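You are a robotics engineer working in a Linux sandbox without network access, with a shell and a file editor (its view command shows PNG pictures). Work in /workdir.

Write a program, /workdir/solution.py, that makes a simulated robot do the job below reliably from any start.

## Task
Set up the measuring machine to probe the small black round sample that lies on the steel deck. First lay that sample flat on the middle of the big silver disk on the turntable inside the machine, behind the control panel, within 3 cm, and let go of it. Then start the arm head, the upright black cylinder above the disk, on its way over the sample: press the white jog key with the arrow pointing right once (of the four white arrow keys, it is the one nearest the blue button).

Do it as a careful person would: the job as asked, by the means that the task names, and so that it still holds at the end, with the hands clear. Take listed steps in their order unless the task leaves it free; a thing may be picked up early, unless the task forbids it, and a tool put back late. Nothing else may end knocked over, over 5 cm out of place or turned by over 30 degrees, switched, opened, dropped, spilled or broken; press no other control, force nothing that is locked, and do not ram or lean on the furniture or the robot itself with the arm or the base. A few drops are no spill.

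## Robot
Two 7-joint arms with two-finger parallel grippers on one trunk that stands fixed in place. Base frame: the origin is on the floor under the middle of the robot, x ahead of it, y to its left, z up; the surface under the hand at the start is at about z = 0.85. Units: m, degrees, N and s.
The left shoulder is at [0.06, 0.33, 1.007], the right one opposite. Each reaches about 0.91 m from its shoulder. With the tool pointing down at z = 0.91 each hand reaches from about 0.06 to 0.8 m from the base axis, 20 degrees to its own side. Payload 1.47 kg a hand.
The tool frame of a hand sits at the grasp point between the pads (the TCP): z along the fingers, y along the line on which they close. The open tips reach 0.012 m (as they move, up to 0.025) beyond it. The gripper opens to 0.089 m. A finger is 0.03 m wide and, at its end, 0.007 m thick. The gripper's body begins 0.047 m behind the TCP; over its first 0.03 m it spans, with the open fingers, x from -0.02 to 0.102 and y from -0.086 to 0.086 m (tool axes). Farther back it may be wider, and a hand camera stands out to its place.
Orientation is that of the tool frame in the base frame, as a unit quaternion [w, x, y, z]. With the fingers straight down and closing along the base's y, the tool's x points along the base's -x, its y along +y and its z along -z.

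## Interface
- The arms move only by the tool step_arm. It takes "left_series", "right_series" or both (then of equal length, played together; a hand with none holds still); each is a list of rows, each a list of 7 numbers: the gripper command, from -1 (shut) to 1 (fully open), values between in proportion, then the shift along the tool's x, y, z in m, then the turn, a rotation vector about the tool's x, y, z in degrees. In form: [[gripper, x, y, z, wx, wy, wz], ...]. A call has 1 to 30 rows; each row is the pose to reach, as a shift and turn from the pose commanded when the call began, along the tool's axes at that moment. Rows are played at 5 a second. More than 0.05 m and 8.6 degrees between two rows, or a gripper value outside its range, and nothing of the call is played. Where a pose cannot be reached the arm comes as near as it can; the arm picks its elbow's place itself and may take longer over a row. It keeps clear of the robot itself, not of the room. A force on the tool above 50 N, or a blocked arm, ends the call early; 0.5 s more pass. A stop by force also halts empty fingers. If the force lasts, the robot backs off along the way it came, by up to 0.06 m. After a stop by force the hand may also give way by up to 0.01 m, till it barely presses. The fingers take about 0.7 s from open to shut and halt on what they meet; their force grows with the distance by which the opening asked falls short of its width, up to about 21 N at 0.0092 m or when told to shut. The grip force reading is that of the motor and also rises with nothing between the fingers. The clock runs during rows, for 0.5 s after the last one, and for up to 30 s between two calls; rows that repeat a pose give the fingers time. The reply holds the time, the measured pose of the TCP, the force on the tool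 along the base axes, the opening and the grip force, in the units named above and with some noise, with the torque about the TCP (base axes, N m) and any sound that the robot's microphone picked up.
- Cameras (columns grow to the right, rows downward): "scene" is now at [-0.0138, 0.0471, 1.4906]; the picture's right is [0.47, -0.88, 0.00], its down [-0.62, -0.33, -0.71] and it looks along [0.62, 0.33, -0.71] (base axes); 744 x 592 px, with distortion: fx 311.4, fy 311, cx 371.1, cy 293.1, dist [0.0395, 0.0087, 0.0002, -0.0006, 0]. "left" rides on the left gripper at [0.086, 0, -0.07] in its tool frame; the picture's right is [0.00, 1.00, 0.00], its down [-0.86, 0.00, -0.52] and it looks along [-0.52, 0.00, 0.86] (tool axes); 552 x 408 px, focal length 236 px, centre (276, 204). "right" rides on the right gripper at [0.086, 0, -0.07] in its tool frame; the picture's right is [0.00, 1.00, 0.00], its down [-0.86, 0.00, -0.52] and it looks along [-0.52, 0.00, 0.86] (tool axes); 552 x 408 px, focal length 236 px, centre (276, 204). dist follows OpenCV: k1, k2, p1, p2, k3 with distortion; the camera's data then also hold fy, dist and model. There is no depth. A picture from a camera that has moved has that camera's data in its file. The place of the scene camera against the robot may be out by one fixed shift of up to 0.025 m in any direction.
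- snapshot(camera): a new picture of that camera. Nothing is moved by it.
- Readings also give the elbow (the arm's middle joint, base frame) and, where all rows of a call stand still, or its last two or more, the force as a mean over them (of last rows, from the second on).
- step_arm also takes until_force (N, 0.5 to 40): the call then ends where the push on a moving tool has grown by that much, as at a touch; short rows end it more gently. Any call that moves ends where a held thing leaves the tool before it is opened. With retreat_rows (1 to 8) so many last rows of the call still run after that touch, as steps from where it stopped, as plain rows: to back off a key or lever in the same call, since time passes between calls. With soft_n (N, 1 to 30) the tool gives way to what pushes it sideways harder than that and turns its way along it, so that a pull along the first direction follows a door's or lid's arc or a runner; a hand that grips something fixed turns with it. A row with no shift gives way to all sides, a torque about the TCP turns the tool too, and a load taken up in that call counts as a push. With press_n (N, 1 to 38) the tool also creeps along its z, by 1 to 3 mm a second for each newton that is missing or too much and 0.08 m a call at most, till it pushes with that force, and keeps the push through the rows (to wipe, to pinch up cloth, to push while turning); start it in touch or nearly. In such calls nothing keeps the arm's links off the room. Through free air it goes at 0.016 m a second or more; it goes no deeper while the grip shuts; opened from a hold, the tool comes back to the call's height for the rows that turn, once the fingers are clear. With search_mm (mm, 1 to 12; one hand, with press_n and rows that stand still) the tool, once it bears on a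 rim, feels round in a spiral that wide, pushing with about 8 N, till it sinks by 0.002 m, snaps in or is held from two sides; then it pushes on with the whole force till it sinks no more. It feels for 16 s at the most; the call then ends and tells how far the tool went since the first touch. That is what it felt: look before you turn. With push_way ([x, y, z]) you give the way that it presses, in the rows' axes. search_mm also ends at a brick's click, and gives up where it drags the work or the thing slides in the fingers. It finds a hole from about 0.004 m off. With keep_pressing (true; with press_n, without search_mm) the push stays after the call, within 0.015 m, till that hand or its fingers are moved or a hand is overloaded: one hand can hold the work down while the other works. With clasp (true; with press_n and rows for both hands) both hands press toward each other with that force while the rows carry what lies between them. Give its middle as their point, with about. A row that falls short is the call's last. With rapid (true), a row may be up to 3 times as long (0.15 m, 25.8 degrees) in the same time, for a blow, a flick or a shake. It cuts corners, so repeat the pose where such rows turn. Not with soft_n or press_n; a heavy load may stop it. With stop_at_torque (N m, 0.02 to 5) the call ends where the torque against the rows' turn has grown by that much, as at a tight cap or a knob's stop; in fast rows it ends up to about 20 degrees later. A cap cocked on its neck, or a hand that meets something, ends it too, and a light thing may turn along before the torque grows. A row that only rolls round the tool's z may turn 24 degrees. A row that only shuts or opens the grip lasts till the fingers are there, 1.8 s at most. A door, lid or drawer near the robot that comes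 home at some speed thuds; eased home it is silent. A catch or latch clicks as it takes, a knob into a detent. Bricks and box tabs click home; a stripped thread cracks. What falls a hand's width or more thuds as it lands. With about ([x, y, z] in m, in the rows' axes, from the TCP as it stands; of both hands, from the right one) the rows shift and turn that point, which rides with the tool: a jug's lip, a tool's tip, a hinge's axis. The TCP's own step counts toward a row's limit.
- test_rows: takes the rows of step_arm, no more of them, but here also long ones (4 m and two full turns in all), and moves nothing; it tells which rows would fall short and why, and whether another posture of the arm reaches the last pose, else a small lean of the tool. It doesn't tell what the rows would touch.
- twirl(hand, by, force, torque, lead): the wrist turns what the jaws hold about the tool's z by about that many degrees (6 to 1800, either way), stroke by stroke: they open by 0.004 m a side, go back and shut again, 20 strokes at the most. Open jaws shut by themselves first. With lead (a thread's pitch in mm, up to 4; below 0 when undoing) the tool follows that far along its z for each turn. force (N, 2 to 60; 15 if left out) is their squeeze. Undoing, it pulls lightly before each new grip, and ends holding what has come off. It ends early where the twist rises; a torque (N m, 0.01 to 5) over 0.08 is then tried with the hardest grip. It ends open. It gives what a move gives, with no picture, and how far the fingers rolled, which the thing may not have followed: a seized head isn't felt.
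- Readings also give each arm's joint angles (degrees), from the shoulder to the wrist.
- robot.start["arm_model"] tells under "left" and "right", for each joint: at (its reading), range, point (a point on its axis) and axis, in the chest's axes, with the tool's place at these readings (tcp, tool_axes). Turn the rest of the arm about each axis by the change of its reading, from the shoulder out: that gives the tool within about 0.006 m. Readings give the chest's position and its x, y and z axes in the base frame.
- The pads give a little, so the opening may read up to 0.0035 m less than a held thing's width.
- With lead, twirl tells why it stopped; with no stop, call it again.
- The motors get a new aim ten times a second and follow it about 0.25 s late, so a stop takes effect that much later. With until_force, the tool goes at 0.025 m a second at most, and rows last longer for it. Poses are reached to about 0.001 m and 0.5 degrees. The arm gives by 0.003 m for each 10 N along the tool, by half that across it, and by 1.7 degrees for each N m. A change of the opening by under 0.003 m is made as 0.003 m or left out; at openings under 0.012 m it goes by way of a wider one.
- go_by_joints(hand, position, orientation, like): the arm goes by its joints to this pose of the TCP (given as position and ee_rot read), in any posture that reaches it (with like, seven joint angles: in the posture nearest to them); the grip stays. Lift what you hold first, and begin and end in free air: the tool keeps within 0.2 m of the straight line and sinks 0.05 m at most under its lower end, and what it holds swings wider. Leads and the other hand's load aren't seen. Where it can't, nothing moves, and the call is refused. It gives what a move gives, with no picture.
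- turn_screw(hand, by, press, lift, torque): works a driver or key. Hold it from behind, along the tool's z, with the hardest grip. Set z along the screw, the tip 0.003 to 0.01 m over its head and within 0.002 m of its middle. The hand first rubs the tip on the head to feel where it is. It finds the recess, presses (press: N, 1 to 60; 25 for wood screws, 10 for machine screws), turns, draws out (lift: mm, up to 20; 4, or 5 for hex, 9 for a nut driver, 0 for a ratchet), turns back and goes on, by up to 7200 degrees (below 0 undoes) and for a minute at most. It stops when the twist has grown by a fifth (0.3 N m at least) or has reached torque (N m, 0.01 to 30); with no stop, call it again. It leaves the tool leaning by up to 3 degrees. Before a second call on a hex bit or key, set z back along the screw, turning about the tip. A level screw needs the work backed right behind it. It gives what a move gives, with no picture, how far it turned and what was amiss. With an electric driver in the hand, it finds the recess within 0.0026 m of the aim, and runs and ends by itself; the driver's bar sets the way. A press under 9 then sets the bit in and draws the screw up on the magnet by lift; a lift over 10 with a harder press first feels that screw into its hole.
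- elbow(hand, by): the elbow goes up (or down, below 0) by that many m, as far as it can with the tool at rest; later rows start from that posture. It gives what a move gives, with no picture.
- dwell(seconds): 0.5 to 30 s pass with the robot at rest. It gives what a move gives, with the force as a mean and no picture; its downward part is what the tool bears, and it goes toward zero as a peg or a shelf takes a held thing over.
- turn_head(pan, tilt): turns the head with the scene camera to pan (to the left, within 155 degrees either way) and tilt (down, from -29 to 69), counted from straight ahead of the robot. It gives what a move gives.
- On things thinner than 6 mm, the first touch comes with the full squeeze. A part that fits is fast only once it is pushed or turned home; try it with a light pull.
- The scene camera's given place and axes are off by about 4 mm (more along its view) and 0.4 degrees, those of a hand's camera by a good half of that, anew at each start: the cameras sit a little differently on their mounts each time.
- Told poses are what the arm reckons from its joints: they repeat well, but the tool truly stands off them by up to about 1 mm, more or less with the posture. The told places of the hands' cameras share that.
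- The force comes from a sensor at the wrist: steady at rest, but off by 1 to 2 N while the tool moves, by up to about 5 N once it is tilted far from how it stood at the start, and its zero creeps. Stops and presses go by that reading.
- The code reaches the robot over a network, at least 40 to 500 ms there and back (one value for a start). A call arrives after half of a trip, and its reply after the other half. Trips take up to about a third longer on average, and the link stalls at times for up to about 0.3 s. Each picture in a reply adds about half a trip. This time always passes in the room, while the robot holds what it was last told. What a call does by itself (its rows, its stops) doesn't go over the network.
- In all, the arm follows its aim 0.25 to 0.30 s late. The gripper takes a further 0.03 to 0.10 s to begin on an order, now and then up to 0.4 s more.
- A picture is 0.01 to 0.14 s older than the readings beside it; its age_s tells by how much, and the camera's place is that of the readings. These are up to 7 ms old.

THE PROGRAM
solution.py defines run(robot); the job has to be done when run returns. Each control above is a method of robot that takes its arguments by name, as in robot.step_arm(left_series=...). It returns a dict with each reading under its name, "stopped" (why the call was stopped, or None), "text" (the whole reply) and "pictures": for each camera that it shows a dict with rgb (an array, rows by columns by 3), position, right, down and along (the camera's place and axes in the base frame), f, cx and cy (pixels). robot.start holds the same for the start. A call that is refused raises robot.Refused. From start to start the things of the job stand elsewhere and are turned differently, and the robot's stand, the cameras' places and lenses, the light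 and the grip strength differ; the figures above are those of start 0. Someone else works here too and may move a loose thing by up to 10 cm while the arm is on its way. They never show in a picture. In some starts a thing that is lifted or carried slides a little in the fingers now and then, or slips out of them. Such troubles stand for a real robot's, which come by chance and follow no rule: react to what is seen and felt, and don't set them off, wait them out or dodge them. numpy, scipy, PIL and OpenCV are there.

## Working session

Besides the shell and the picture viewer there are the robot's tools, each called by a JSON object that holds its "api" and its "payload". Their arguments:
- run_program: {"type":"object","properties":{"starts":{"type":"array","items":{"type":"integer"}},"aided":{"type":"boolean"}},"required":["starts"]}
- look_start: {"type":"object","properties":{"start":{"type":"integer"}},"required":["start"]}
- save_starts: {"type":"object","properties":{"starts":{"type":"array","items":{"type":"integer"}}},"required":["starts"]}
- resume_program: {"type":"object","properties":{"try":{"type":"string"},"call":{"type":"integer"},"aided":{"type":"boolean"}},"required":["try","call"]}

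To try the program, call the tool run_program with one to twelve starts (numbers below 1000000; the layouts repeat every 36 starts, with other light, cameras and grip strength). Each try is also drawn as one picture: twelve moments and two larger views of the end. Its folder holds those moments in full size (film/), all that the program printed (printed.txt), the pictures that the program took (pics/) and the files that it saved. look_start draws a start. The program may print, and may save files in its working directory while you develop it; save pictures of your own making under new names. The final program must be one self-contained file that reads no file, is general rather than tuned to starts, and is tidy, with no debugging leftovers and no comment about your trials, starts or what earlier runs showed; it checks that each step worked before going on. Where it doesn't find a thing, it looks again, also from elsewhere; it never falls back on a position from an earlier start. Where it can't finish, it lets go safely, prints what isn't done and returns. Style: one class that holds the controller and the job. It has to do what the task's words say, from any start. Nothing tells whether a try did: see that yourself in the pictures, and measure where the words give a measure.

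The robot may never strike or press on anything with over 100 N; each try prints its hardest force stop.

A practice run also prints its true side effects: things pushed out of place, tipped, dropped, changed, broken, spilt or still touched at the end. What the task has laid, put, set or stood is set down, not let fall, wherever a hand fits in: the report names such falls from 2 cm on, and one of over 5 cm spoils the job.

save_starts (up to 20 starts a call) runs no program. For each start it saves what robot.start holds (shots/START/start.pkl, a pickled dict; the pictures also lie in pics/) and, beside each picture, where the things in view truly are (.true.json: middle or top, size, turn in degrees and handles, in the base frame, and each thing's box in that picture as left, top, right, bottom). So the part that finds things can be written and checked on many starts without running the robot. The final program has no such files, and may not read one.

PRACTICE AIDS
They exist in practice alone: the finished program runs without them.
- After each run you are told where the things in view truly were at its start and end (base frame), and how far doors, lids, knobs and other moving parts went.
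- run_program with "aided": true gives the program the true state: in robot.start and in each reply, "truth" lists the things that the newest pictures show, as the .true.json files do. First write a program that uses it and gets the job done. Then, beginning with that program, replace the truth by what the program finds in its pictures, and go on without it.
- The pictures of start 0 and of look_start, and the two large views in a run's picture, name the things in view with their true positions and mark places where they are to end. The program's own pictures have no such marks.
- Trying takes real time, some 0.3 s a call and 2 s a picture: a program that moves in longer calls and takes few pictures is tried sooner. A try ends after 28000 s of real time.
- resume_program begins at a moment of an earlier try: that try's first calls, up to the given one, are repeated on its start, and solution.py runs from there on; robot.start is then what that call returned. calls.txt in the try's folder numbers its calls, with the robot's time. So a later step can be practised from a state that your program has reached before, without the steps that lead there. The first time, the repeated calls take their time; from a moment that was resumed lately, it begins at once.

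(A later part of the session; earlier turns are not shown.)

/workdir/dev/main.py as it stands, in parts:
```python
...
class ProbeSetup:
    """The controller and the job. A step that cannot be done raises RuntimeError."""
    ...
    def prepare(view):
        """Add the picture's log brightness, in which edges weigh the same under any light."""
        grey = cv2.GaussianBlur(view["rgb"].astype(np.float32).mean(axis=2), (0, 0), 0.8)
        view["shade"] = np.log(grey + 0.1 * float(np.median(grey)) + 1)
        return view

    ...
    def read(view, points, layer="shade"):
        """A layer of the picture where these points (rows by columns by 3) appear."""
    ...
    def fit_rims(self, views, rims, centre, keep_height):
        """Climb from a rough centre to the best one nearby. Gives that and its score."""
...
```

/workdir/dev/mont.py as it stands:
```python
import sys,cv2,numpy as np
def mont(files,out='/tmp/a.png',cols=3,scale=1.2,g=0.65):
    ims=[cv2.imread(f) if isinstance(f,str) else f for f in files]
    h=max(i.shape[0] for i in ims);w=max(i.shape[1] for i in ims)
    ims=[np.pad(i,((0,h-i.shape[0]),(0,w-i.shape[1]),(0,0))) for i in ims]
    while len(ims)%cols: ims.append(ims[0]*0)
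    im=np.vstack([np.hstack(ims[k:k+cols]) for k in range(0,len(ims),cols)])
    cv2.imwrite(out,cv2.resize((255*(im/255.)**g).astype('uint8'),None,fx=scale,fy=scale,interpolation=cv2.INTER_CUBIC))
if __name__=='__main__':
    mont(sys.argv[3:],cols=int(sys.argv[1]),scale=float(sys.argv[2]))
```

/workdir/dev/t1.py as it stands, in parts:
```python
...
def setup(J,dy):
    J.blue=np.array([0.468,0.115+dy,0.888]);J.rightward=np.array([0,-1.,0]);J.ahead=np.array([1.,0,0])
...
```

View /tmp/a.png

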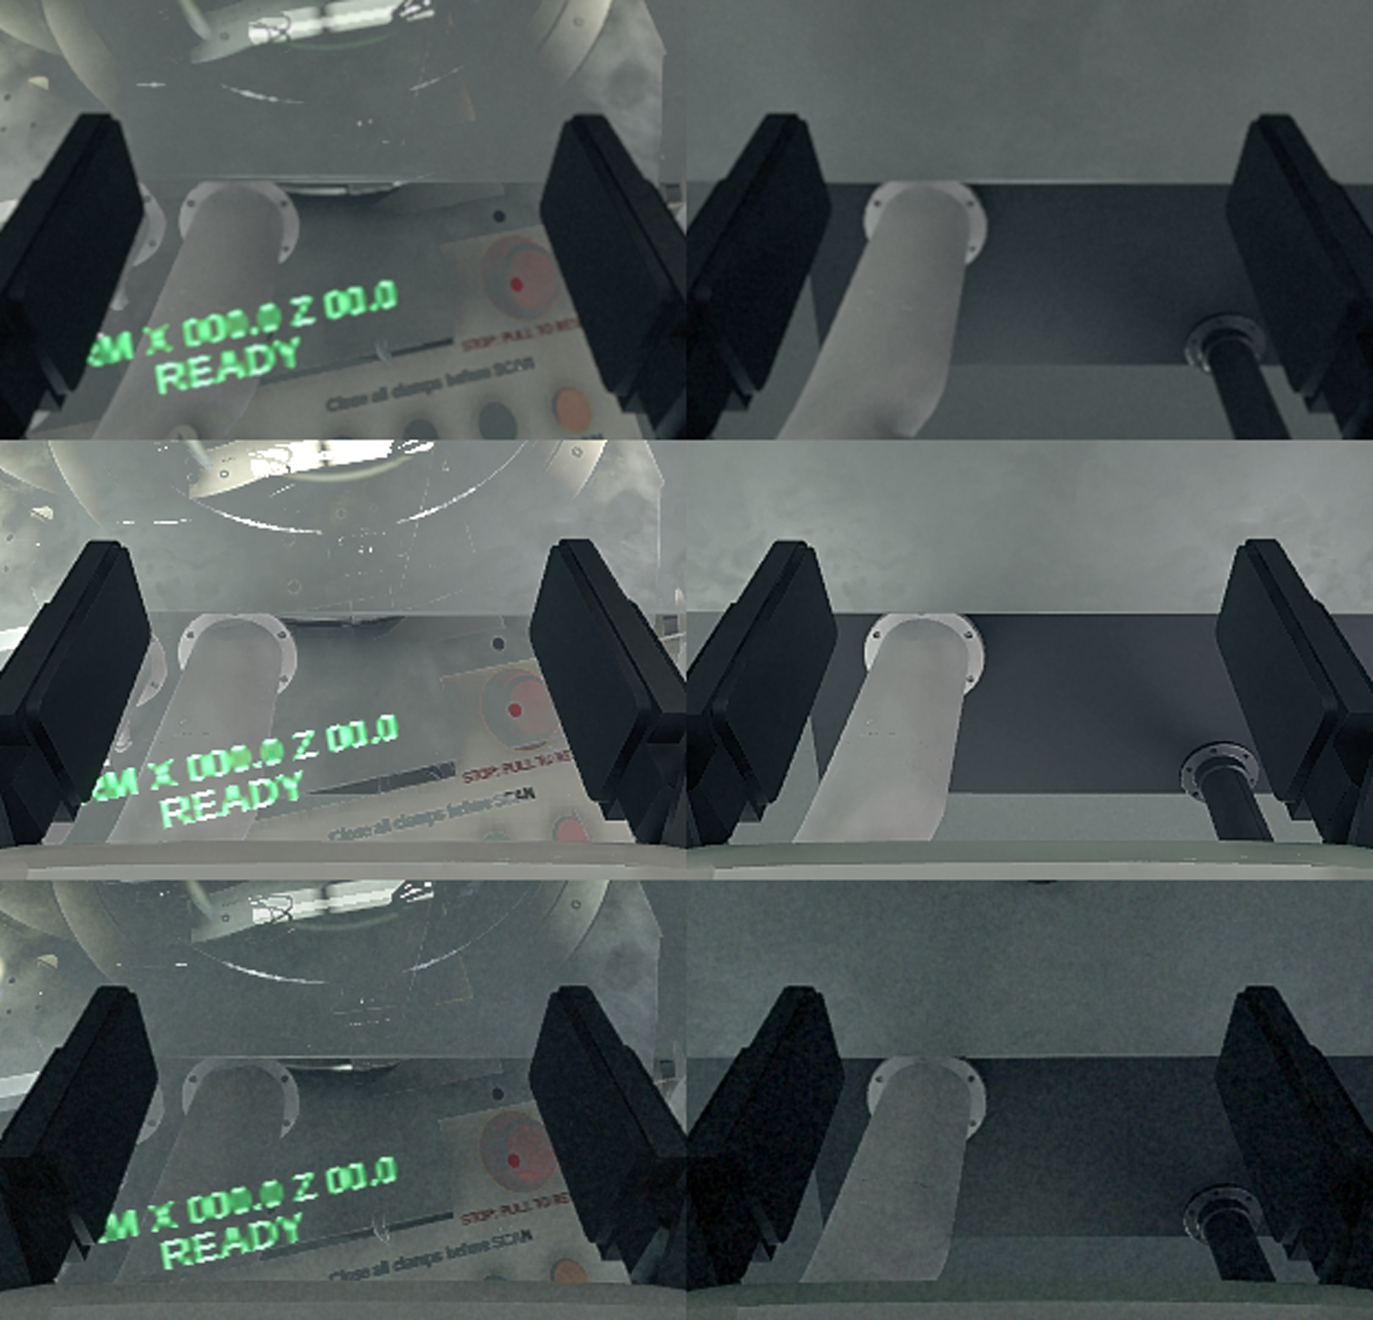

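```bash
cd /workdir; cp dev/main.py solution.py; cat > dev/t3.py <<'E'
import sys,itertools
sys.path.insert(0,'/workdir/dev')
from t1 import *
def tool(view):
    # tool pose from the told camera pose
    A=np.array([[0,1,0],[-.8555,0,-.5178],[-.5178,0,.8555]])
    C=np.array([view['right'],view['down'],view['along']])
    axes=C.T@A
    return np.array(view['position'])-axes@[0.086,0,-0.07],axes
def calib(J,view,gap=0.0887):
    here,axes=tool(view)
    edges=[];out=[]
    for s in (-1,1):
        for y in np.linspace(.002,.006,6): edges.append([.015,s*(gap/2+y),.012]);out.append([1,0,0])
        for x in np.linspace(.013,.001,6): edges.append([x,s*gap/2,.012]);out.append([0,-s,0])
    edges=np.array(edges);out=np.array(out)*0.0006
    moves=np.array(list(itertools.product(range(-5,6),repeat=3)),float)
    shift=np.zeros(3)
    for size in (0.0012,0.0003):
        c=shift+size*moves
        P=edges[None]-c[:,None]
        sc=np.nan_to_num(J.read(view,here+(P+out)@axes.T)-J.read(view,here+(P-out)@axes.T))
        sc=np.tanh(sc/0.6).mean(axis=1)
        shift=c[sc.argmax()]
    return shift,sc.max()
if __name__=='__main__':
  for s,dy in [(0,0),(7,0),(10,.05)]:
    J=S.ProbeSetup(R);V={k:J.prepare(v) for k,v in pickle.load(open(f'/workdir/runs/005_start{s}/shots.pkl','rb')).items()}
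    setup(J,dy)
    for k in ('o0','o1','d0','d1'): print(s,k,*calib(J,V[k]))
    sh=calib(J,V['o0'])[0]
    for k in ['o0','o1','uh0','ul0','u3','th0','tl0','tg','p0','p1','p2']:
        c=np.array(V[k]['truth']['graphite sample']['centre'])+[0,0,.007]
        v=dict(V[k]);ax=tool(v)[1]
        a,sa=J.fit_rims([v],S.SAMPLE_RIMS,c,True)
        v['position']=v['position']+ax@sh
        b,sb=J.fit_rims([v],S.SAMPLE_RIMS,c,True)
        print(' ',k,((a-c)*1000).round(1),round(sa,2),((b-c)*1000).round(1),round(sb,2))
  al=[]
  for s in range(36):
    st=pickle.load(open(f'/workdir/shots/{s}/start.pkl','rb'));v=J.prepare(dict(st['pictures']['left']))
    sh,sc=calib(J,v);al.append(sh);print(s,(sh*1000).round(1),round(sc,2),end=' | ')
  print();print(np.mean(al,0),np.median(al,0),np.std(al,0))
E
python3 dev/t3.py
```

```text
0 o0 [-0.0003  0.0003  0.0054] 0.93279415
0 o1 [-0.0003  0.0006  0.0054] 0.9134105
0 d0 [0.     0.0006 0.0051] 0.6979329
0 d1 [-0.0003  0.0003  0.0054] 0.95047504
  o0 [ 0. -1.  0.] 0.93 [1.  1.5 0. ] 0.93
  o1 [2.  0.5 0. ] 0.86 [3.  0.5 0. ] 0.88
  uh0 [-3.  1.  0.] 0.98 [0. 1. 0.] 0.86
  ul0 [-3.5  1.5  0. ] 0.67 [3.  0.5 0. ] 0.57
  u3 [-2.5  0.5  0. ] 1.0 [0.  0.5 0. ] 0.99
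  th0 [-1.  3.  0.] 0.99 [1. 0. 0.] 0.99
  tl0 [-1.   3.5  0. ] 0.99 [1. 0. 0.] 0.99
  tg [-1.5  3.   0. ] 0.79 [0.5 0.  0. ] 0.83
  p0 [-3.  1.  0.] 0.8 [1.  0.5 0. ] 0.76
  p1 [-3.   1.5  0. ] 1.0 [0.  0.5 0. ] 0.99
  p2 [-2.   1.5  0. ] 1.0 [-0.5  1.   0. ] 1.0
7 o0 [0.0006 0.0012 0.    ] 0.95109206
7 o1 [0.0006 0.0012 0.    ] 0.94285053
7 d0 [ 0.0006  0.0012 -0.0003] 0.7839839
7 d1 [0.0006 0.0012 0.    ] 0.9469026
  o0 [3.5 1.  0. ] 0.95 [ 4.  -0.5  0. ] 0.95
  o1 [3. 0. 0.] 0.96 [ 3.5 -1.5  0. ] 0.96
  uh0 [0.5 0.  0. ] 0.7 [ 1. -1.  0.] 0.7
  ul0 [ 1.5 -0.5  0. ] 0.59 [ 2. -2.  0.] 0.59
  u3 [ 0.5 -0.5  0. ] 1.0 [ 1.  -1.5  0. ] 1.0
  th0 [ 2. -1.  0.] 1.0 [ 1.5 -2.   0. ] 1.0
  tl0 [ 1.5 -1.   0. ] 0.99 [ 0.5 -2.   0. ] 0.99
  tg [ 1.5 -0.5  0. ] 0.82 [ 1.  -1.5  0. ] 0.82
  p0 [ 0.5 -0.5  0. ] 0.76 [ 1. -2.  0.] 0.75
  p1 [ 2.  -0.5  0. ] 1.0 [ 2.5 -1.5  0. ] 1.0
  p2 [ 3.  -0.5  0. ] 0.98 [ 3.5 -1.5  0. ] 0.98
10 o0 [ 0.003   0.0003 -0.0009] 0.9698917
10 o1 [ 0.003   0.0003 -0.0009] 0.95166343
10 d0 [ 0.0033  0.0003 -0.0012] 0.7937794
10 d1 [ 0.003   0.0003 -0.0009] 0.9729344
  o0 [-1.5  0.5  0. ] 1.0 [0.5 0.  0. ] 1.0
  o1 [-1. -1.  0.] 1.0 [ 1.5 -1.   0. ] 1.0
  uh0 [-2.5 -0.5  0. ] 0.99 [ 0.  -0.5  0. ] 1.0
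  ul0 [-2.  -0.5  0. ] 0.88 [ 0.5 -0.5  0. ] 0.95
  u3 [-2.5  0.   0. ] 0.99 [0. 0. 0.] 1.0
  th0 [0.5 0.  0. ] 0.98 [ 1. -1.  0.] 0.99
  tl0 [0. 0. 0.] 0.92 [ 1. -1.  0.] 0.99
  tg [-0.5  0.   0. ] 0.64 [ 1.5 -1.5  0. ] 0.8
  p0 [ 0.  -0.5  0. ] 0.61 [ 1.5 -1.   0. ] 0.72
  p1 [-1.  0.  0.] 1.0 [ 0.5 -0.5  0. ] 1.0
  p2 [-3.5  0.   0. ] 1.0 [-0.5 -0.5  0. ] 1.0
0 [-1.2  0.3  5.1] 0.84 | 1 [-3.  -3.6  1.2] 0.73 | 2 [3.  0.9 1.2] 0.65 | 3 [0.6 1.8 1.5] 0.74 | 4 [ 1.2 -1.8 -0.3] 0.73 | 5 [0.  1.8 2.7] 0.78 | 6 [0.6 0.9 0.6] 0.86 | 7 [ 3.  -0.3 -2.7] 0.63 | 8 [ 1.8  3.  -1.8] 0.68 | 9 [-1.5  0.   1.5] 0.65 | 10 [ 3.3  0.3 -1.2] 0.8 | 11 [ 1.5 -0.9 -2.4] 0.59 | 12 [ 1.2  2.4 -0.9] 0.57 | 13 [-0.6  1.2  3. ] 0.47 | 14 [-2.1  0.   2.1] 0.77 | 15 [0.9 0.3 2.1] 0.63 | 16 [-1.2 -2.1 -0.9] 0.67 | 17 [-2.7  3.   6.3] 0.67 | 18 [ 1.5 -0.6 -1.2] 0.73 | 19 [-1.5  3.  -0.6] 0.71 | 20 [0.  0.  2.4] 0.79 | 21 [-1.5 -0.3  2.1] 0.69 | 22 [0.  0.6 2.4] 0.55 | 23 [-0.9  1.2  2.1] 0.86 | 24 [-1.2  0.   1.8] 0.75 | 25 [ 0.6  2.7 -3.9] 0.75 | 26 [-3.3  3.9  3. ] 0.7 | 27 [ 0.9  2.7 -5.4] 0.57 | 28 [-1.8  0.  -2.7] 0.72 | 29 [-4.2  2.7 -1.8] 0.47 | 30 [-2.4  0.6  2.7] 0.72 | 31 [-1.8  0.   4.8] 0.64 | 32 [ 6.6  3.6 -6. ] 0.37 | 33 [-7.2  3.3  5.1] 0.53 | 34 [2.1 1.5 1.2] 0.81 | 35 [ 1.8 -0.3 -0.9] 0.7 | 
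[-0.0002  0.0009  0.0006] [0.     0.0006 0.0012] [0.0025 0.0017 0.0028]
```

```bash
cd /workdir; cp dev/main.py dev/main_v1.py; cat > dev/main.py <<'E'
"""Lay the black sample on the middle of the turntable's disk, then press the jog-right key once.

The left hand does the work and measures everything with its own camera. The disk lies so deep in
the machine that the hand reaches it only when it leans forward, so the sample has to be gripped
with that same lean to come down flat. Where there is no room to lean, the upright hand first sets
the sample down on an open spot of the deck. The sample is carried low; if it slides in the pads it
is set down and gripped anew, and if it is lost it is looked for and picked up again.
"""
import itertools

import cv2
import numpy as np
from scipy.spatial.distance import cdist
from scipy.spatial.transform import Rotation

UP = np.array([0.0, 0.0, 1.0])
LEVEL = np.array([1.0, 1.0, 0.0])

# The gripper. TIP_REACH: how far the tips stand beyond the TCP, against the opening.
FULL_OPENING = 0.089
GRASP_OPENING = 0.062
FINGER_WIDTH = 0.029
TIP_REACH = ([0.0, 0.04, 0.055, 0.07, 0.089], [0.0245, 0.0242, 0.0218, 0.0186, 0.012])

# Round things are known by their rims: (radius, top, foot, sign). Heights count from the thing's
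# top face; the sign is +1 where the outside is brighter than the inside.
SAMPLE_RADIUS = 0.02
SAMPLE_HEIGHT = 0.014
RING_RADIUS = 0.191
SAMPLE_RIMS = [(SAMPLE_RADIUS, 0.0, -SAMPLE_HEIGHT, 1)]
TURNTABLE_RIMS = [(0.15, 0.0, -0.003, -1), (0.154, -0.021, -0.021, 1), (RING_RADIUS, -0.019, -0.019, -1)]

# The machine's build. BUTTONS: hue range in degrees and distance to the right of the blue button.
BUTTONS = {"blue": (195, 240, 0.0), "green": (120, 175, 0.10), "yellow": (30, 60, 0.15)}
PANEL_FRONT = 0.031     # before the blue button
KEY_HEIGHT = 0.038      # above the deck
STAGE_HEIGHT = 0.078    # above the deck: the display and the plate under the turntable
CLAMP_HEIGHT = 0.012    # above the disk
FREE_RADIUS = 0.10      # this much of the disk is clear of the clamps
NOMINAL_DECK = 0.85

# The leaning hand needs this distance from its shoulder and from the panel's front.
LEAN_RADIUS = 0.42
LEAN_CLEARANCE = 0.055

CARRY_HEIGHT = 0.018
CENTRED = 0.015
SLIDE_SIGN = 0.0005     # the jaws close by more than this when the sample slides toward the tips


class ProbeSetup:
    """The controller and the job. A step that cannot be done raises RuntimeError."""

    def __init__(self, robot):
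        self.robot = robot
        self.state = dict(robot.start)
        self.opening = {"left": FULL_OPENING, "right": FULL_OPENING}
        self.shoulder = np.array(self.state["chest position"]) + self.state["arm_model"]["left"]["point"][0]
        self.home = self.shoulder + [0.30, -0.11, 0.11]
        self.mount_error = np.zeros(3)
        self.deck = NOMINAL_DECK
        self.blue = self.ahead = self.rightward = None
        self.disk = self.lean = None

    # ------------------------------------------------------------------ moving

    @staticmethod
    def attitude(lean, yaw):
        """Tool axes with the fingers leaning forward from straight down and the camera on the far side."""
        return Rotation.from_euler("xyz", [180, -lean, yaw], degrees=True).as_matrix()

    @staticmethod
    def leans(axes):
        return axes[2, 0] > 0.2

    @staticmethod
    def heading(vector):
        return np.degrees(np.arctan2(vector[1], vector[0]))

    def reaching(self, point):
        """The leaning attitude, turned the way from the shoulder to this point."""
        return self.attitude(self.lean, self.heading(point - self.shoulder))

    def pose(self, hand="left"):
        w, x, y, z = self.state[hand + "_ee_rot"]
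        return np.array(self.state[hand + "_position"]), Rotation.from_quat([x, y, z, w]).as_matrix()

    def tip(self, axes, opening=2 * SAMPLE_RADIUS):
        """From the TCP to the lowest place between the finger tips: their corner, if the hand leans."""
        return axes @ [-FINGER_WIDTH / 2 if self.leans(axes) else 0.0, 0.0, np.interp(opening, *TIP_REACH)]

    def foot(self):
        """Where the underside of a held sample is."""
        here, axes = self.pose()
        return here + self.tip(axes)

    def steps(self, waypoints, speed, hand="left"):
        """One pose for each row, on straight lines through the (position, axes) waypoints."""
        poses = [self.pose(hand)]
        for there, new_axes in waypoints:
            here, axes = poses[-1]
            turn = Rotation.from_matrix(axes.T @ new_axes).as_rotvec()
            count = int(max(np.linalg.norm(there - here) * 5 / speed, np.degrees(np.linalg.norm(turn)) / 7)) + 1
            poses += [(here + part * (there - here), axes @ Rotation.from_rotvec(part * turn).as_matrix())
                      for part in np.arange(1, count + 1) / count]
        return poses[1:]

    def rows(self, poses, hand="left"):
        origin, frame = self.pose(hand)
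        return [[2 * self.opening[hand] / FULL_OPENING - 1, *(frame.T @ (position - origin)).tolist(),
                 *Rotation.from_matrix(frame.T @ axes).as_rotvec(degrees=True).tolist()] for position, axes in poses]

    def play(self, poses, hand="left", **options):
        reply = self.robot.step_arm(**{hand + "_series": self.rows(poses, hand)}, **options)
        self.state.update(reply)
        return reply

    def follow(self, waypoints, speed, hand="left", **options):
        """Go through the waypoints. False if the move was stopped or fell short."""
        position, axes = waypoints[-1]
        for _ in range(2):
            poses = self.steps(waypoints, speed, hand)
            for first in range(0, len(poses), 30):
                if self.play(poses[first:first + 30], hand, **options)["stopped"]:
                    return False
            here, frame = self.pose(hand)
            miss = np.linalg.norm(here - position)
            if miss < 0.004 and Rotation.from_matrix(frame.T @ axes).magnitude() < 0.03:
                return True
            if miss > 0.03:
                return False
            waypoints = waypoints[-1:]
        return False

    def move(self, position, speed, **options):
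        return self.follow([(position, self.pose()[1])], speed, **options)

    def go(self, position, axes, speed=0.18, **options):
        """A move through free air that has to arrive. The turntable is entered and left by its front."""
        waypoints, here = [(position, axes)], self.pose()[0]
        if self.over_turntable(here) != self.over_turntable(position):
            inner = here if self.over_turntable(here) else position
            gate = self.gate() * LEVEL + max(inner[2], self.disk[2] + 0.06) * UP
            waypoints.insert(0, (gate, self.reaching(gate)))
        if not self.follow(waypoints, speed, **options):
            raise RuntimeError(f"the hand did not get to {np.round(position, 3)}")

    def rise(self, height):
        """Lift the hand straight up to at least this height."""
        here = self.pose()[0]
        if here[2] < height - 0.002:
            self.move(here * LEVEL + height * UP, speed=0.12)

    def feel_down(self, depth):
        """Lower the hand slowly. True if something stopped it within that depth."""
        return not self.move(self.pose()[0] - depth * UP, speed=0.012, until_force=3.0)

    def grip(self, opening):
        if opening != self.opening["left"]:
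            self.opening["left"] = opening
            self.play([self.pose()] * 2)

    def holding(self):
        return self.opening["left"] == 0 and abs(self.state["left_finger_gap"] - 2 * SAMPLE_RADIUS) < 0.005

    def make_ready(self):
        """Put the right hand aside and bring the left one over the deck, its camera on the far side."""
        aside = self.shoulder * [1, -1, 1] + [0.24, 0.03, 0.26]
        if not self.follow([(aside, self.attitude(0, 160))], 0.18, "right"):
            raise RuntimeError("the right hand did not get out of the way")
        x, y, z, w = Rotation.from_matrix(self.attitude(15, 0)).as_quat()
        self.state.update(self.robot.go_by_joints(
            hand="left", position=self.home.tolist(), orientation=[w, x, y, z], like=[20, -30, 0, 125, 0, 60, 20]))

    # ------------------------------------------------------------------ pictures

    def look(self):
        """A picture of the left hand, with its log brightness, in which edges weigh the same under any light."""
        view = dict(self.robot.snapshot(camera="left")["pictures"]["left"])
        view["position"] = view["position"] + self.pose()[1] @ self.mount_error
        grey = cv2.GaussianBlur(view["rgb"].astype(np.float32).mean(axis=2), (0, 0), 0.8)
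        view["shade"] = np.log(grey + 0.1 * float(np.median(grey)) + 1)
        pixels = view["rgb"].reshape(-1, 3)[::7].astype(np.float32)
        white = np.median(pixels[pixels.sum(axis=1) >= np.median(pixels.sum(axis=1))], axis=0)
        view["colour"] = view["rgb"] / white
        return view

    def look_from(self, position, lean, yaw=0.0):
        self.go(position, self.attitude(lean, yaw))
        return self.look()

    @staticmethod
    def read(view, points, layer="shade"):
        """A layer of the picture where these points (rows by columns by 3) appear; NaN outside it."""
        offset = points - view["position"]
        depth = np.maximum(offset @ view["along"], 1e-3)
        u = view["cx"] + view["f"] * (offset @ view["right"]) / depth
        v = view["cy"] + view["f"] * (offset @ view["down"]) / depth
        height, width = view[layer].shape[:2]
        u, v = np.clip(u, -1, width).astype(np.float32), np.clip(v, -1, height).astype(np.float32)
        return cv2.remap(view[layer], u, v, cv2.INTER_LINEAR, borderValue=(np.nan,) * 3)

    def calibrate_camera(self):
        """Measure how the camera sits on its mount, from the edges of the dark finger tips over the deck."""
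        edges, outward = [], []
        for side, part in itertools.product((-1, 1), np.linspace(0, 1, 6)):
            corner = np.array([FINGER_WIDTH / 2, side * self.state["left_finger_gap"] / 2, TIP_REACH[1][-1]])
            edges += [corner + [0, side * (0.002 + 0.004 * part), 0], corner - [0.002 + 0.012 * part, 0, 0]]
            outward += [[0.0006, 0, 0], [0, -side * 0.0006, 0]]
        moves = np.array(list(itertools.product(range(-6, 7), repeat=3)), float)
        for leftward in (0.0, -0.07, -0.14):
            view = self.look_from(self.home + [0, leftward, 0], 15)
            here, axes = self.pose()
            error = np.zeros(3)
            for size in (0.0012, 0.0003):
                errors = error + size * moves
                points = np.array(edges) - errors[:, None]
                outer, inner = (self.read(view, here + (points + way * np.array(outward)) @ axes.T) for way in (1, -1))
                scores = np.tanh(np.nan_to_num(outer - inner) / 0.6).mean(axis=1)
                error = errors[scores.argmax()]
            print("mount", (error * 1000).round(1), round(float(scores.max()), 2))  # DEV
            if scores.max() > 0.7:
                self.mount_error = error
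                return

    @staticmethod
    def grid(centre, half, cell):
        """Points of a level square round the centre, rows along x and columns along y."""
        steps = np.arange(-round(half / cell), round(half / cell) + 1) * cell
        x, y = np.meshgrid(steps, steps, indexing="ij")
        return np.stack([x, y, 0 * x], axis=-1) + centre

    @staticmethod
    def circle(count):
        angles = np.linspace(0, 2 * np.pi, count, endpoint=False)
        return np.stack([np.cos(angles), np.sin(angles), 0 * angles], axis=-1)

    @staticmethod
    def blobs(mask, points, least, most):
        """The middles of the mask's compact patches whose area in square metres is within these limits."""
        cell = points[1, 0, 0] - points[0, 0, 0]
        _, _, stats, middles = cv2.connectedComponentsWithStats(mask.astype(np.uint8))
        return [points[0, 0] + [row * cell, column * cell, 0.0]
                for (_, _, width, height, area), (column, row) in zip(stats[1:], middles[1:])
                if least < area * cell ** 2 < most and area > 0.25 * max(width, height) ** 2]

    @staticmethod
    def triangulate(views, points):
        """Where the lines from each camera through its point meet."""
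        matrix, vector = np.zeros((3, 3)), np.zeros(3)
        for view, point in zip(views, points):
            ray = (point - view["position"]) / np.linalg.norm(point - view["position"])
            across = np.eye(3) - np.outer(ray, ray)
            matrix += across
            vector += across @ point
        return np.linalg.solve(matrix, vector)

    def rim_votes(self, view, rims, centre, half, cell):
        """For each point of a level grid, how much of the rims would show if the thing stood there."""
        votes = 0.0
        for radius, top, foot, sign in rims:
            pad = int(radius / cell) + 3
            plan = self.read(view, self.grid(centre + (top + foot) / 2 * UP, (round(half / cell) + pad) * cell, cell))
            slopes = np.nan_to_num(np.gradient(cv2.GaussianBlur(plan, (0, 0), 0.8)))
            slopes /= np.hypot(*slopes) + 0.02
            x, y = np.mgrid[-pad:pad + 1, -pad:pad + 1]
            ring = np.maximum(0, 1.2 - np.abs(np.hypot(x, y) - radius / cell))
            for slope, outward in zip(slopes, (x, y)):
                kernel = sign * ring * outward / (ring.sum() * radius / cell)
                votes = votes + cv2.filter2D(slope, -1, kernel)[pad:-pad, pad:-pad]
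        return votes / len(rims)

    def rim_scores(self, views, rims, centres):
        """How well the rims' outlines match the pictures, up to 1, for each of the centres."""
        outward, scores = self.circle(60), []
        for view, (radius, top, foot, sign) in itertools.product(views, rims):
            edge = centres[:, None] + radius * outward
            wall_shows = np.sum((view["position"] - edge) * outward, axis=-1) > 0
            edge[..., 2] += np.where(wall_shows, foot, top)
            step = 1.3 * np.linalg.norm(view["position"] - centres[0]) / view["f"] * outward
            contrast = self.read(view, edge + step) - self.read(view, edge - step)
            scores.append(np.nan_to_num(np.tanh(sign * contrast / 0.15)).mean(axis=1))
        return np.mean(scores, axis=0)

    def fit_rims(self, views, rims, centre, keep_height):
        """Climb from a rough centre to the best one nearby. Gives that and its score."""
        heights = [0] if keep_height else [-1, 0, 1]
        moves = np.array(list(itertools.product(range(-2, 3), range(-2, 3), heights)), float)
        for size in (0.002, 0.002, 0.001, 0.001, 0.001, 0.0005, 0.0005):
            centres = centre + size * moves * [1, 1, 2]
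            scores = self.rim_scores(views, rims, centres)
            centre = centres[scores.argmax()]
        return centre, scores.max()

    def find_round(self, views, rims, around, half, heights, cell, plausible=lambda centre: True):
        """The best match for a round thing within a square: the middle of its top face and its score."""
        peaks = []
        for height in heights:
            centre = around * LEVEL + height * UP
            votes = np.mean([self.rim_votes(view, rims, centre, half, cell) for view in views], axis=0)
            summit = (votes >= cv2.dilate(votes, np.ones((9, 9)))) & (votes > 0.1)
            peaks += zip(votes[summit], self.grid(centre, half, cell)[summit])
        peaks.sort(key=lambda peak: -peak[0])
        rough = itertools.islice(filter(plausible, (centre for _, centre in peaks)), 12)
        fits = [self.fit_rims(views, rims, centre, len(heights) == 1) for centre in rough]
        return max((fit for fit in fits if plausible(fit[0])), key=lambda fit: fit[1], default=(None, 0.0))

    # ------------------------------------------------------------------ finding things

    def see_buttons(self, view):
        """The blue, green and yellow buttons in their row, as seen on the keys' level; or None."""
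        points = self.grid(view["position"] * LEVEL + (self.deck + KEY_HEIGHT) * UP, 0.4, 0.0015)
        plan = cv2.GaussianBlur(np.nan_to_num(self.read(view, points, "colour")), (0, 0), 1.0)
        hue, saturation, value = cv2.split(cv2.cvtColor(plan, cv2.COLOR_RGB2HSV))
        coloured = (saturation > 0.28) & (value > 0.35)
        spots = [self.blobs(coloured & (hue > low) & (hue < high), points, 1.5e-4, 9e-4)
                 for low, high, _ in BUTTONS.values()]
        places = np.array([place for _, _, place in BUTTONS.values()])
        for row in map(np.array, itertools.product(*spots)):
            span = row[-1] - row[0]
            straight = row[0] + np.outer(places / places[-1], span)
            if abs(np.linalg.norm(span) / places[-1] - 1) < 0.25 and np.abs(row - straight).max() < 0.005:
                return row
        return None

    def find_panel(self):
        """Measure the panel's place and turn from two sides. Gives the views, which also show the deck."""
        views, rows = [], []
        for forward, leftward in ((0.0, 0.0), (0.0, -0.14), (0.08, -0.07), (0.06, 0.16), (0.04, -0.28)):
            view = self.look_from(self.home + [forward, leftward, 0.0], 15)
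            row = self.see_buttons(view)
            if row is not None:
                views.append(view)
                rows.append(row)
            if len(views) >= 2:
                blue, _, yellow = (self.triangulate(views[-2:], points) for points in zip(*rows[-2:]))
                span = (yellow - blue) * LEVEL
                if abs(np.linalg.norm(span) - BUTTONS["yellow"][2]) < 0.008:
                    self.blue, self.rightward = blue, span / np.linalg.norm(span)
                    self.ahead = np.cross(UP, self.rightward)
                    self.deck = blue[2] - KEY_HEIGHT
                    return views[-2:]
        raise RuntimeError("the control panel was not found")

    def machine_views(self):
        """Pictures of the turntable from over the panel's back, one at a time."""
        for offset in ((0.20, -0.09, 0.28), (0.10, 0.02, 0.31), (0.12, -0.17, 0.30), (0.18, 0.04, 0.34)):
            position = self.by_panel(*offset)
            yield self.look_from(position, 57, self.heading(position - self.shoulder) / 2)

    def deck_views(self):
        """Pictures of the deck and the panel's top, one at a time."""
        for ahead, rightward in ((-0.12, 0.18), (-0.12, 0.06), (-0.12, -0.06), (-0.12, -0.18), (-0.2, 0.1), (-0.16, 0.26)):
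            yield self.look_from(self.by_panel(ahead, rightward, 0.22), 15)

    @staticmethod
    def pairs(views):
        """Each picture together with the one before it."""
        last = next(views)
        for view in views:
            yield [last, view]
            last = view

    def find_disk(self):
        """Measure the middle of the disk's top, and choose the least lean that reaches it."""
        heights = self.deck + np.arange(0.06, 0.24, 0.006)
        for views in self.pairs(self.machine_views()):
            disk, score = self.find_round(views, TURNTABLE_RIMS, self.by_panel(0.4, 0, 0), 0.25, heights, 0.003)
            if score > 0.35:
                break
        else:
            raise RuntimeError("the disk was not found")
        for self.lean in (45, 50, 55):
            axes = self.reaching(disk)
            poses = self.steps([(disk - self.tip(axes) + 0.055 * UP, axes)], speed=0.2)
            if "fall short" not in self.robot.test_rows(left_series=self.rows(poses))["text"]:
                self.disk = disk
                return
        raise RuntimeError("the disk is out of reach")

    def see_sample(self, views, around, half, heights):
        """The middle of the sample's top: a plain, dark, colourless round of the right size; or None."""
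        face = self.grid(np.zeros(3), 0.014, 0.001)
        inside = np.linalg.norm(face, axis=-1) < 0.014
        limits = [np.percentile(view["shade"], 75) - 0.3 for view in views]

        def plausible(centre):
            for view, limit in zip(views, limits):
                shade = cv2.GaussianBlur(self.read(view, centre + face), (0, 0), 1.5)[inside]
                colour = self.read(view, centre + face, "colour")[inside].mean(axis=0)
                if not (shade.std() < 0.1 and shade.mean() < limit and np.ptp(colour) < 0.15):
                    return False
            return self.could_lie(centre)

        centre, score = self.find_round(views, SAMPLE_RIMS, around, half, heights, 0.002, plausible)
        self.last_score = score  # DEV
        return centre if score > 0.65 else None

    def see_sample_anywhere(self, views):
        around = np.mean([view["position"] + 0.3 * view["along"] for view in views], axis=0)
        return self.see_sample(views, around, 0.3, np.arange(self.deck + 0.008, self.disk[2] + 0.03, 0.006))

    def see_sample_below(self):
        """The sample on the deck or on the disk, whichever lies under the hand; or None."""
        surface = self.disk[2] if self.over_turntable(self.foot()) else self.deck
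        return self.see_sample([self.look()], self.foot(), 0.12, [surface + SAMPLE_HEIGHT])

    def search_sample(self):
        """Look for the sample all along its way, first on the side of the panel where the hand is."""
        rounds = [self.deck_views(), self.machine_views()]
        if self.gap_to_panel(self.foot()) < -0.12:
            rounds.reverse()
        self.rise(self.disk[2] + 0.06)
        self.grip(FULL_OPENING)
        for views in itertools.chain(*map(self.pairs, rounds)):
            sample = self.see_sample_anywhere(views)
            print("search", sample, self.last_score)  # DEV
            if sample is not None:
                return sample
        raise RuntimeError("the sample was not found")

    def see_jog_key(self, view):
        """Of the four white keys with a black arrow, the one nearest the blue button; or None."""
        points = self.grid(self.blue, 0.2, 0.0005)
        plan = np.nan_to_num(self.read(view, points))
        paper = cv2.morphologyEx(plan, cv2.MORPH_CLOSE, np.ones((31, 31)))
        ink = cv2.morphologyEx((paper - plan > 0.45).astype(np.uint8), cv2.MORPH_OPEN, np.ones((5, 5)))
        collar = 0.0085 * self.circle(24)
        arrows = [spot for spot in self.blobs(ink, points, 2e-5, 1.2e-4)
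                  if self.read(view, spot + collar[None]).min() > self.read(view, spot[None, None])[0, 0] + 0.45]
        for group in map(np.array, itertools.combinations(arrows, 4)):
            middle = group.mean(axis=0)
            group = group[np.argsort(np.linalg.norm(group - self.blue, axis=1))]
            opposite = np.linalg.norm(group[0] + group[3] - 2 * middle) < 0.008
            key = group[0] - middle
            if opposite and 0.02 < key @ self.rightward < 0.05 and abs(key @ self.ahead) < 0.008:
                return group[0]
        return None

    # ------------------------------------------------------------------ the lie of the land

    def by_panel(self, ahead, rightward, up):
        """A point given from the blue button, along the panel's own axes."""
        return self.blue + ahead * self.ahead + rightward * self.rightward + up * UP

    def gap_to_panel(self, point):
        """How far a point lies in front of the panel's front face; below 0 behind it."""
        return (self.blue - point) @ self.ahead - PANEL_FRONT

    def off_centre(self, point):
        return np.linalg.norm((point - self.disk) * LEVEL)

    def over_turntable(self, point):
        return self.disk is not None and self.off_centre(point) < RING_RADIUS

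    def gate(self):
        """The place before the turntable from which the hand passes in between the machine's two heads."""
        inward = (self.disk - self.shoulder) * LEVEL
        return self.disk - (RING_RADIUS + 0.035) * inward / np.linalg.norm(inward)

    def terrain(self, point):
        """The top of whatever a sample or the finger tips could meet at this place."""
        if self.off_centre(point) < RING_RADIUS + 0.04:
            return self.disk[2] + (CLAMP_HEIGHT if self.off_centre(point) > FREE_RADIUS else 0.0)
        gap = self.gap_to_panel(point)
        return self.deck + (0.0 if gap > 0.018 else KEY_HEIGHT if gap > -0.045 else STAGE_HEIGHT)

    def could_lie(self, sample):
        """Whether a sample with its top here would rest on the machine."""
        foot = sample[2] - SAMPLE_HEIGHT
        if self.over_turntable(sample):
            return abs(foot - self.disk[2]) < 0.025
        if abs(foot - self.deck) < 0.01:
            return self.gap_to_panel(sample) > 0.01 or (sample - self.blue) @ self.rightward > 0.19
        return self.gap_to_panel(sample) < 0 and 0.02 < foot - self.deck < STAGE_HEIGHT + 0.015

    def among_keys(self, sample):
        return 0.02 < sample[2] - SAMPLE_HEIGHT - self.deck < 0.055

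    def room_to_lean(self, sample):
        if sample[2] - SAMPLE_HEIGHT > self.deck + 0.055:
            return True
        return (np.linalg.norm((sample - self.shoulder) * LEVEL) > LEAN_RADIUS
                and self.gap_to_panel(sample) > LEAN_CLEARANCE)

    def can_rest(self, point):
        """Whether the deck or the free part of the disk lies under this place."""
        return self.gap_to_panel(point) > 0.025 or self.off_centre(point) < FREE_RADIUS

    def open_spot(self):
        """The nearest place along the panel's front where the hand has ample room to lean."""
        spot = self.by_panel(-PANEL_FRONT - LEAN_CLEARANCE - 0.025, -0.1, -KEY_HEIGHT)
        while np.linalg.norm((spot - self.shoulder) * LEVEL) < LEAN_RADIUS + 0.04:
            spot = spot + 0.005 * self.rightward
        return spot

    def route(self, goal):
        """Places for the held sample, straight up and on to the goal, just above whatever lies below."""
        corners = [self.foot() * LEVEL, goal * LEVEL]
        if self.over_turntable(corners[0]) != self.over_turntable(goal):
            corners.insert(1, self.gate() * LEVEL)
        places = np.vstack([np.linspace(a, b, int(np.linalg.norm(b - a) / 0.005) + 2)
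                            for a, b in zip(corners, corners[1:])])
        tops = np.array([self.terrain(place) for place in places])
        places[:, 2] = (tops - cdist(places, places)).max(axis=1) + CARRY_HEIGHT
        return [*places[:-1:6], places[-1]]

    # ------------------------------------------------------------------ handling the sample

    def hover_over(self, sample):
        """Follow the sample till it lies right under the open fingers. Gives its place, or None."""
        self.grip(GRASP_OPENING)
        for _ in range(6):
            axes = self.reaching(sample) if self.room_to_lean(sample) else self.attitude(0, self.heading(self.ahead))
            hover = sample - self.tip(axes) + 0.04 * UP
            gap = self.gap_to_panel(sample)
            if not self.leans(axes) and 0 < gap < 0.07:
                hover += (0.07 - gap) * (0.5 * UP - self.ahead)
            if self.over_turntable(sample):
                self.go(hover, axes, until_force=8.0)
            else:
                if np.linalg.norm((self.pose()[0] - hover) * LEVEL) > 0.03:
                    above = hover + (0.04 if gap > 0 else 0.08) * UP
                    self.rise(above[2])
                    self.go(above, axes)
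                self.go(hover, axes)
            seen = self.see_sample([self.look()], sample, 0.12, [sample[2]])
            print("hover", seen, round(float(self.last_score), 2), self.state["time_s"])  # DEV
            if seen is None or np.linalg.norm(seen - sample) < 0.008:
                return seen
            sample = seen
        return None

    def pick(self, sample):
        """Grip the sample as low as the surface under it allows. True if it is between the pads."""
        axes = self.pose()[1]
        if not self.move(sample - self.tip(axes) + 0.012 * UP, speed=0.08):
            return False
        if self.among_keys(sample):
            floor = self.deck + KEY_HEIGHT + 0.002
        else:
            if not self.feel_down(0.04):
                return False
            floor = self.pose()[0][2] + self.tip(axes, GRASP_OPENING)[2]
            if floor > sample[2] - 0.005:
                return False
            seen = self.see_sample([self.look()], sample, 0.04, [floor + SAMPLE_HEIGHT])
            print("floor", round(floor, 4), seen, round(float(self.last_score), 2))  # DEV
            if seen is not None:
                if np.linalg.norm((seen - sample) * LEVEL) > 0.008:
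                    return False
                sample = seen
        self.move(sample * LEVEL + (floor + 0.001) * UP - self.tip(axes), speed=0.03)
        self.grip(0.0)
        return self.holding()

    def carry(self, goal):
        """Take the sample toward the goal. Ends early if it is lost, or over a resting place if it has slid."""
        axes, gripped = self.pose()[1], self.state["left_finger_gap"]
        places, leg = self.route(goal), []
        for number, place in enumerate(places):
            axes = self.reaching(place) if self.leans(axes) else axes
            leg.append((place - self.tip(axes), axes))
            if self.can_rest(place) and (len(leg) >= 4 or number in (0, len(places) - 1)):
                arrived = self.follow(leg, speed=0.23 if number else 0.08)
                print("leg", self.foot().round(3), gripped, self.state["left_finger_gap"], self.state["time_s"])  # DEV
                if self.holding() and not arrived:
                    raise RuntimeError("the way was blocked")
                if not self.holding() or (number and self.state["left_finger_gap"] < gripped - SLIDE_SIGN):
                    return
                if self.state["left_finger_gap"] < gripped - SLIDE_SIGN:
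                    return
                leg = []

    def let_go(self):
        """Lower a held sample till it rests, open the fingers and lift them clear."""
        if self.holding() and not self.feel_down(0.07):
            raise RuntimeError("nothing was felt under the sample")
        self.grip(GRASP_OPENING)
        self.move(self.pose()[0] + 0.035 * UP, speed=0.08)

    # ------------------------------------------------------------------ the job

    def lay_sample(self):
        self.make_ready()
        self.calibrate_camera()
        views = self.find_panel()
        self.find_disk()
        sample = self.see_sample_anywhere(views)
        print(self.blue, self.disk, self.lean, sample, round(float(self.last_score), 2))  # DEV
        for _ in range(12):
            sample = self.hover_over(self.search_sample() if sample is None else sample)
            if sample is None:
                continue
            if self.off_centre(sample) > CENTRED:
                if self.pick(sample):
                    self.carry(self.disk if self.leans(self.pose()[1]) else self.open_spot())
                self.let_go()
                sample = self.see_sample_below()
                print("down", sample, round(float(self.last_score), 2))  # DEV
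            if sample is not None and self.off_centre(sample) <= CENTRED:
                sample = self.see_sample([next(self.machine_views())], self.disk, 0.15, [self.disk[2] + SAMPLE_HEIGHT])
                print("far", sample, round(float(self.last_score), 2))  # DEV
                if sample is None or self.off_centre(sample) <= 1.5 * CENTRED:
                    return
        raise RuntimeError("the sample did not get onto the middle of the disk")

    def press_key(self):
        """Press once with the shut fingers. A new try follows only if no click came and the display is unchanged."""
        yaw = self.heading(self.ahead)
        axes = self.attitude(0, yaw)
        self.grip(0.0)
        for offset in ((-0.03, -0.08, 0.10), (-0.04, -0.04, 0.13), (-0.02, -0.12, 0.08), (-0.05, -0.08, 0.11)):
            before = self.look_from(self.by_panel(*offset), 15, yaw)
            key = self.see_jog_key(before)
            if key is None:
                continue
            on_key = key - self.tip(axes, 0.0)
            self.go(on_key + 0.04 * UP, axes)
            self.go(on_key + 0.012 * UP, axes, speed=0.06)
            poses = self.steps([(on_key - 0.008 * UP, axes)], speed=0.008)
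            poses += [(poses[-1][0] + back * UP, axes) for back in (0.008, 0.016)]
            heard = self.play(poses, until_force=5.0, retreat_rows=2).get("heard")
            self.rise(on_key[2] + 0.04)
            after = self.look_from(self.by_panel(*offset), 15, yaw)
            newly_lit = after["shade"] - cv2.dilate(before["shade"], np.ones((3, 3))) > 0.6
            print("key", key, heard, newly_lit.sum())  # DEV
            if "click" in str(heard) or newly_lit.sum() > 20:
                return
        raise RuntimeError("the key was not found or did not answer")

    def withdraw(self):
        """Set down what may still be held, and take the hand clear of the machine."""
        if self.holding():
            if not self.can_rest(self.foot()):
                self.carry(self.open_spot())
            self.let_go()
        if self.disk is not None:
            self.rise(self.disk[2] + 0.06)
            self.go(self.home, self.attitude(15, 0))
        self.grip(FULL_OPENING)

    def run(self):
        left_to_do = ["lay the sample on the middle of the disk", "press the jog-right key"]
        try:
            for step in (self.lay_sample, self.press_key):
                step()
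                left_to_do.pop(0)
        except (RuntimeError, self.robot.Refused) as trouble:
            print(f"Not done: {'; '.join(left_to_do)} ({trouble}).")
        try:
            self.withdraw()
        except (RuntimeError, self.robot.Refused) as trouble:
            print(f"Not done: take the hand clear ({trouble}).")


def run(robot):
    np.set_printoptions(precision=4, suppress=True)  # DEV
    ProbeSetup(robot).run()
E
python3 - <<'E'
s=open('/workdir/dev/main.py').read()
old='''                if not self.holding() or (number and self.state["left_finger_gap"] < gripped - SLIDE_SIGN):
                    return
                if self.state["left_finger_gap"] < gripped - SLIDE_SIGN:
                    return
'''
new='''                if self.state["left_finger_gap"] < gripped - SLIDE_SIGN:
                    return
'''
assert old in s
open('/workdir/dev/main.py','w').write(s.replace(old,new))
E
cp dev/main.py solution.py
cat > dev/t4.py <<'E'
import sys,pickle,json,time,numpy as np,cv2,glob
sys.path.insert(0,'/workdir')
import solution as S
from scipy.spatial.transform import Rotation
np.set_printoptions(precision=4,suppress=True,linewidth=200)
A=np.array([[0,1,0],[-.8555,0,-.5178],[-.5178,0,.8555]])
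class R:
    start=pickle.load(open('/workdir/shots/0/start.pkl','rb'));view=None
    @classmethod
    def snapshot(c,camera): return {'pictures':{'left':c.view}}
def setpose(J,view):
    axes=np.array([view['right'],view['down'],view['along']]).T@A
    x,y,z,w=Rotation.from_matrix(axes).as_quat()
    J.state['left_ee_rot']=[w,x,y,z];J.state['left_position']=np.array(view['position'])-axes@[0.086,0,-0.07]
def prep(J,view):
    setpose(J,view);R.view=view;return J.look()
def load(f):
    d=json.load(open(f[:-4]+'.json'));d={k:np.array(v) if isinstance(v,list) else v for k,v in d.items()}
    d['rgb']=cv2.cvtColor(cv2.imread(f),cv2.COLOR_BGR2RGB);return d
def new(dy,first=None):
    J=S.ProbeSetup(R)
    J.blue=np.array([0.468,0.115+dy,0.888]);J.rightward=np.array([0,-1.,0]);J.ahead=np.array([1.,0,0]);J.disk=np.array([.9,.182+dy,.998]);J.lean=45
    if first is not None:
        J.look_from=lambda *a:prep(J,first);J.calibrate_camera()
    return J
if __name__=='__main__':
  for s,dy in [(0,0),(7,0),(10,.05)]:
    P=pickle.load(open(f'/workdir/runs/005_start{s}/shots.pkl','rb'))
    J=new(dy,P['o0']);V={k:prep(J,v) for k,v in P.items()}
    rows=[J.see_buttons(V[k]) for k in ('o0','o1')]
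    print([J.triangulate([V['o0'],V['o1']],p) for p in zip(*rows)])
    print('disk',J.find_round([V['d0'],V['d1']],S.TURNTABLE_RIMS,J.by_panel(.4,0,0),.25,.85+np.arange(0.06,0.24,0.006),0.003))
    for a,b in [('o0','o1'),('d0','d1'),('k0','k1'),('p1','p2')]:
        t=time.time();print(a,b,J.see_sample_anywhere([V[a],V[b]]),round(J.last_score,2),V[a]['truth'].get('graphite sample',{}).get('centre'),round(time.time()-t,1))
  J.state['left_position']=np.array([.36,.02,.87]);x,y,z,w=Rotation.from_matrix(J.reaching(J.state['left_position'])).as_quat();J.state['left_ee_rot']=[w,x,y,z]
  print(np.array(J.route(J.disk)).round(3))
E
python3 dev/t4.py
```

```text
mount [-0.9  0.3  5.4] 0.93
[array([0.4671, 0.1151, 0.8821]), array([0.4667, 0.0152, 0.8822]), array([ 0.4667, -0.035 ,  0.883 ])]
disk (array([0.901, 0.182, 0.996]), np.float32(0.6415319))
o0 o1 [0.4109 0.0656 0.862 ] 0.86 [0.409, 0.065, 0.857] 1.0
d0 d1 None 0.49 [0.409, 0.065, 0.857] 0.9
k0 k1 None 0.28 [0.901, 0.182, 1.005] 1.0
p1 p2 [ 1.1305 -0.0313  0.916 ] 0.69 [0.901, 0.182, 1.005] 0.9
mount [0.  1.2 0. ] 0.95
[array([0.4695, 0.1142, 0.8834]), array([0.4696, 0.0138, 0.8822]), array([ 0.4698, -0.037 ,  0.8825])]
disk (array([0.9025, 0.18  , 1.    ]), np.float32(0.65667486))
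o0 o1 [0.4182 0.1453 0.863 ] 0.95 [0.415, 0.146, 0.857] 1.1
d0 d1 None 0.47 [0.415, 0.146, 0.857] 0.9
k0 k1 None 0.3 [0.9, 0.183, 1.005] 1.2
p1 p2 [0.9019 0.1817 1.013 ] 0.99 [0.9, 0.183, 1.005] 0.9
mount [ 2.7  0.3 -0.9] 0.97
[array([0.4677, 0.1645, 0.8837]), array([0.4674, 0.0648, 0.8837]), array([0.4673, 0.0147, 0.8834])]
disk (array([0.902, 0.231, 0.997]), np.float32(0.6837094))
o0 o1 [0.349 0.212 0.861] 1.0 [0.349, 0.212, 0.857] 1.0
d0 d1 None 0.45 [0.349, 0.212, 0.857] 2.0
k0 k1 None 0.31 [0.901, 0.233, 1.005] 1.3
p1 p2 None 0.0 [0.901, 0.233, 1.005] 2.1
[[0.365 0.015 0.868]
 [0.388 0.034 0.868]
 [0.412 0.052 0.896]
 [0.436 0.07  0.906]
 [0.459 0.089 0.916]
 [0.483 0.107 0.946]
 [0.506 0.126 0.946]
 [0.53  0.144 0.946]
 [0.554 0.163 0.946]
 [0.577 0.181 0.946]
 [0.601 0.2   0.946]
 [0.624 0.218 0.968]
 [0.648 0.237 0.998]
 [0.672 0.255 1.028]
 [0.695 0.256 1.028]
 [0.724 0.252 1.028]
 [0.754 0.249 1.028]
 [0.783 0.246 1.028]
 [0.812 0.242 1.016]
 [0.841 0.239 1.016]
 [0.871 0.235 1.016]
 [0.9   0.232 1.016]]
```

```bash
cd /workdir; cat > /tmp/d.py <<'E'
import sys;sys.path.insert(0,'/workdir/dev')
from t4 import *
from mont import mont
ims=[]
for s,dy in [(0,0),(7,0),(10,.05)]:
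    P=pickle.load(open(f'/workdir/runs/005_start{s}/shots.pkl','rb'))
    J=new(dy,P['o0']);V={k:prep(J,v) for k,v in P.items()}
    face=J.grid(np.zeros(3),0.014,0.001);inside=np.linalg.norm(face,axis=-1)<0.014
    for k in ['o0','o1','uh0','th0','p0','p1','p2']:
        v=V[k];c=np.array(v['truth']['graphite sample']['centre'])+[0,0,.007]
        sh=cv2.GaussianBlur(J.read(v,c+face),(0,0),1.5)[inside];col=J.read(v,c+face,'colour')[inside].mean(axis=0)
        print(s,k,round(float(sh.std()),3),round(float(np.percentile(v['shade'],75)-sh.mean()),2),col,J.fit_rims([v],S.SAMPLE_RIMS,c,True)[1].round(2))
    ims+=[cv2.cvtColor(V[k]['rgb'],cv2.COLOR_RGB2BGR) for k in ('p1','p2','d1')]
mont(ims,cols=3,scale=0.9)
E
python3 /tmp/d.py
```

```text
mount [-0.9  0.3  5.4] 0.93
0 o0 0.021 0.97 [0.2677 0.3064 0.3671] 0.93
0 o1 0.036 1.05 [0.225  0.2789 0.3384] 0.88
0 uh0 0.034 1.08 [0.209  0.2739 0.3415] 0.86
0 th0 0.01 0.97 [0.2541 0.3118 0.3714] 0.99
0 p0 0.061 1.51 [0.1061 0.1608 0.2167] 0.74
0 p1 0.027 1.19 [0.1787 0.2621 0.329 ] 0.98
0 p2 0.024 1.35 [0.1428 0.215  0.273 ] 0.99
mount [0.  1.2 0. ] 0.95
7 o0 0.043 0.96 [0.2805 0.3181 0.3706] 0.95
7 o1 0.052 1.01 [0.2563 0.3028 0.3518] 0.96
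7 uh0 0.052 1.04 [0.2397 0.2873 0.3447] 0.7
7 th0 0.009 0.96 [0.2722 0.3183 0.3699] 1.0
7 p0 0.107 1.18 [0.2034 0.2669 0.3042] 0.76
7 p1 0.043 0.86 [0.3346 0.3889 0.4339] 1.0
7 p2 0.021 0.97 [0.2959 0.3431 0.3781] 0.98
mount [ 2.7  0.3 -0.9] 0.97
10 o0 0.029 1.0 [0.2266 0.301  0.363 ] 1.0
10 o1 0.028 0.89 [0.2794 0.3426 0.4089] 1.0
10 uh0 0.03 0.91 [0.2749 0.3378 0.3962] 1.0
10 th0 0.022 1.02 [0.2253 0.2951 0.3538] 0.99
10 p0 0.094 1.52 [0.1009 0.1561 0.2094] 0.69
10 p1 0.045 1.19 [0.1684 0.2616 0.3301] 1.0
10 p2 0.051 1.33 [0.1363 0.2191 0.2833] 1.0
```

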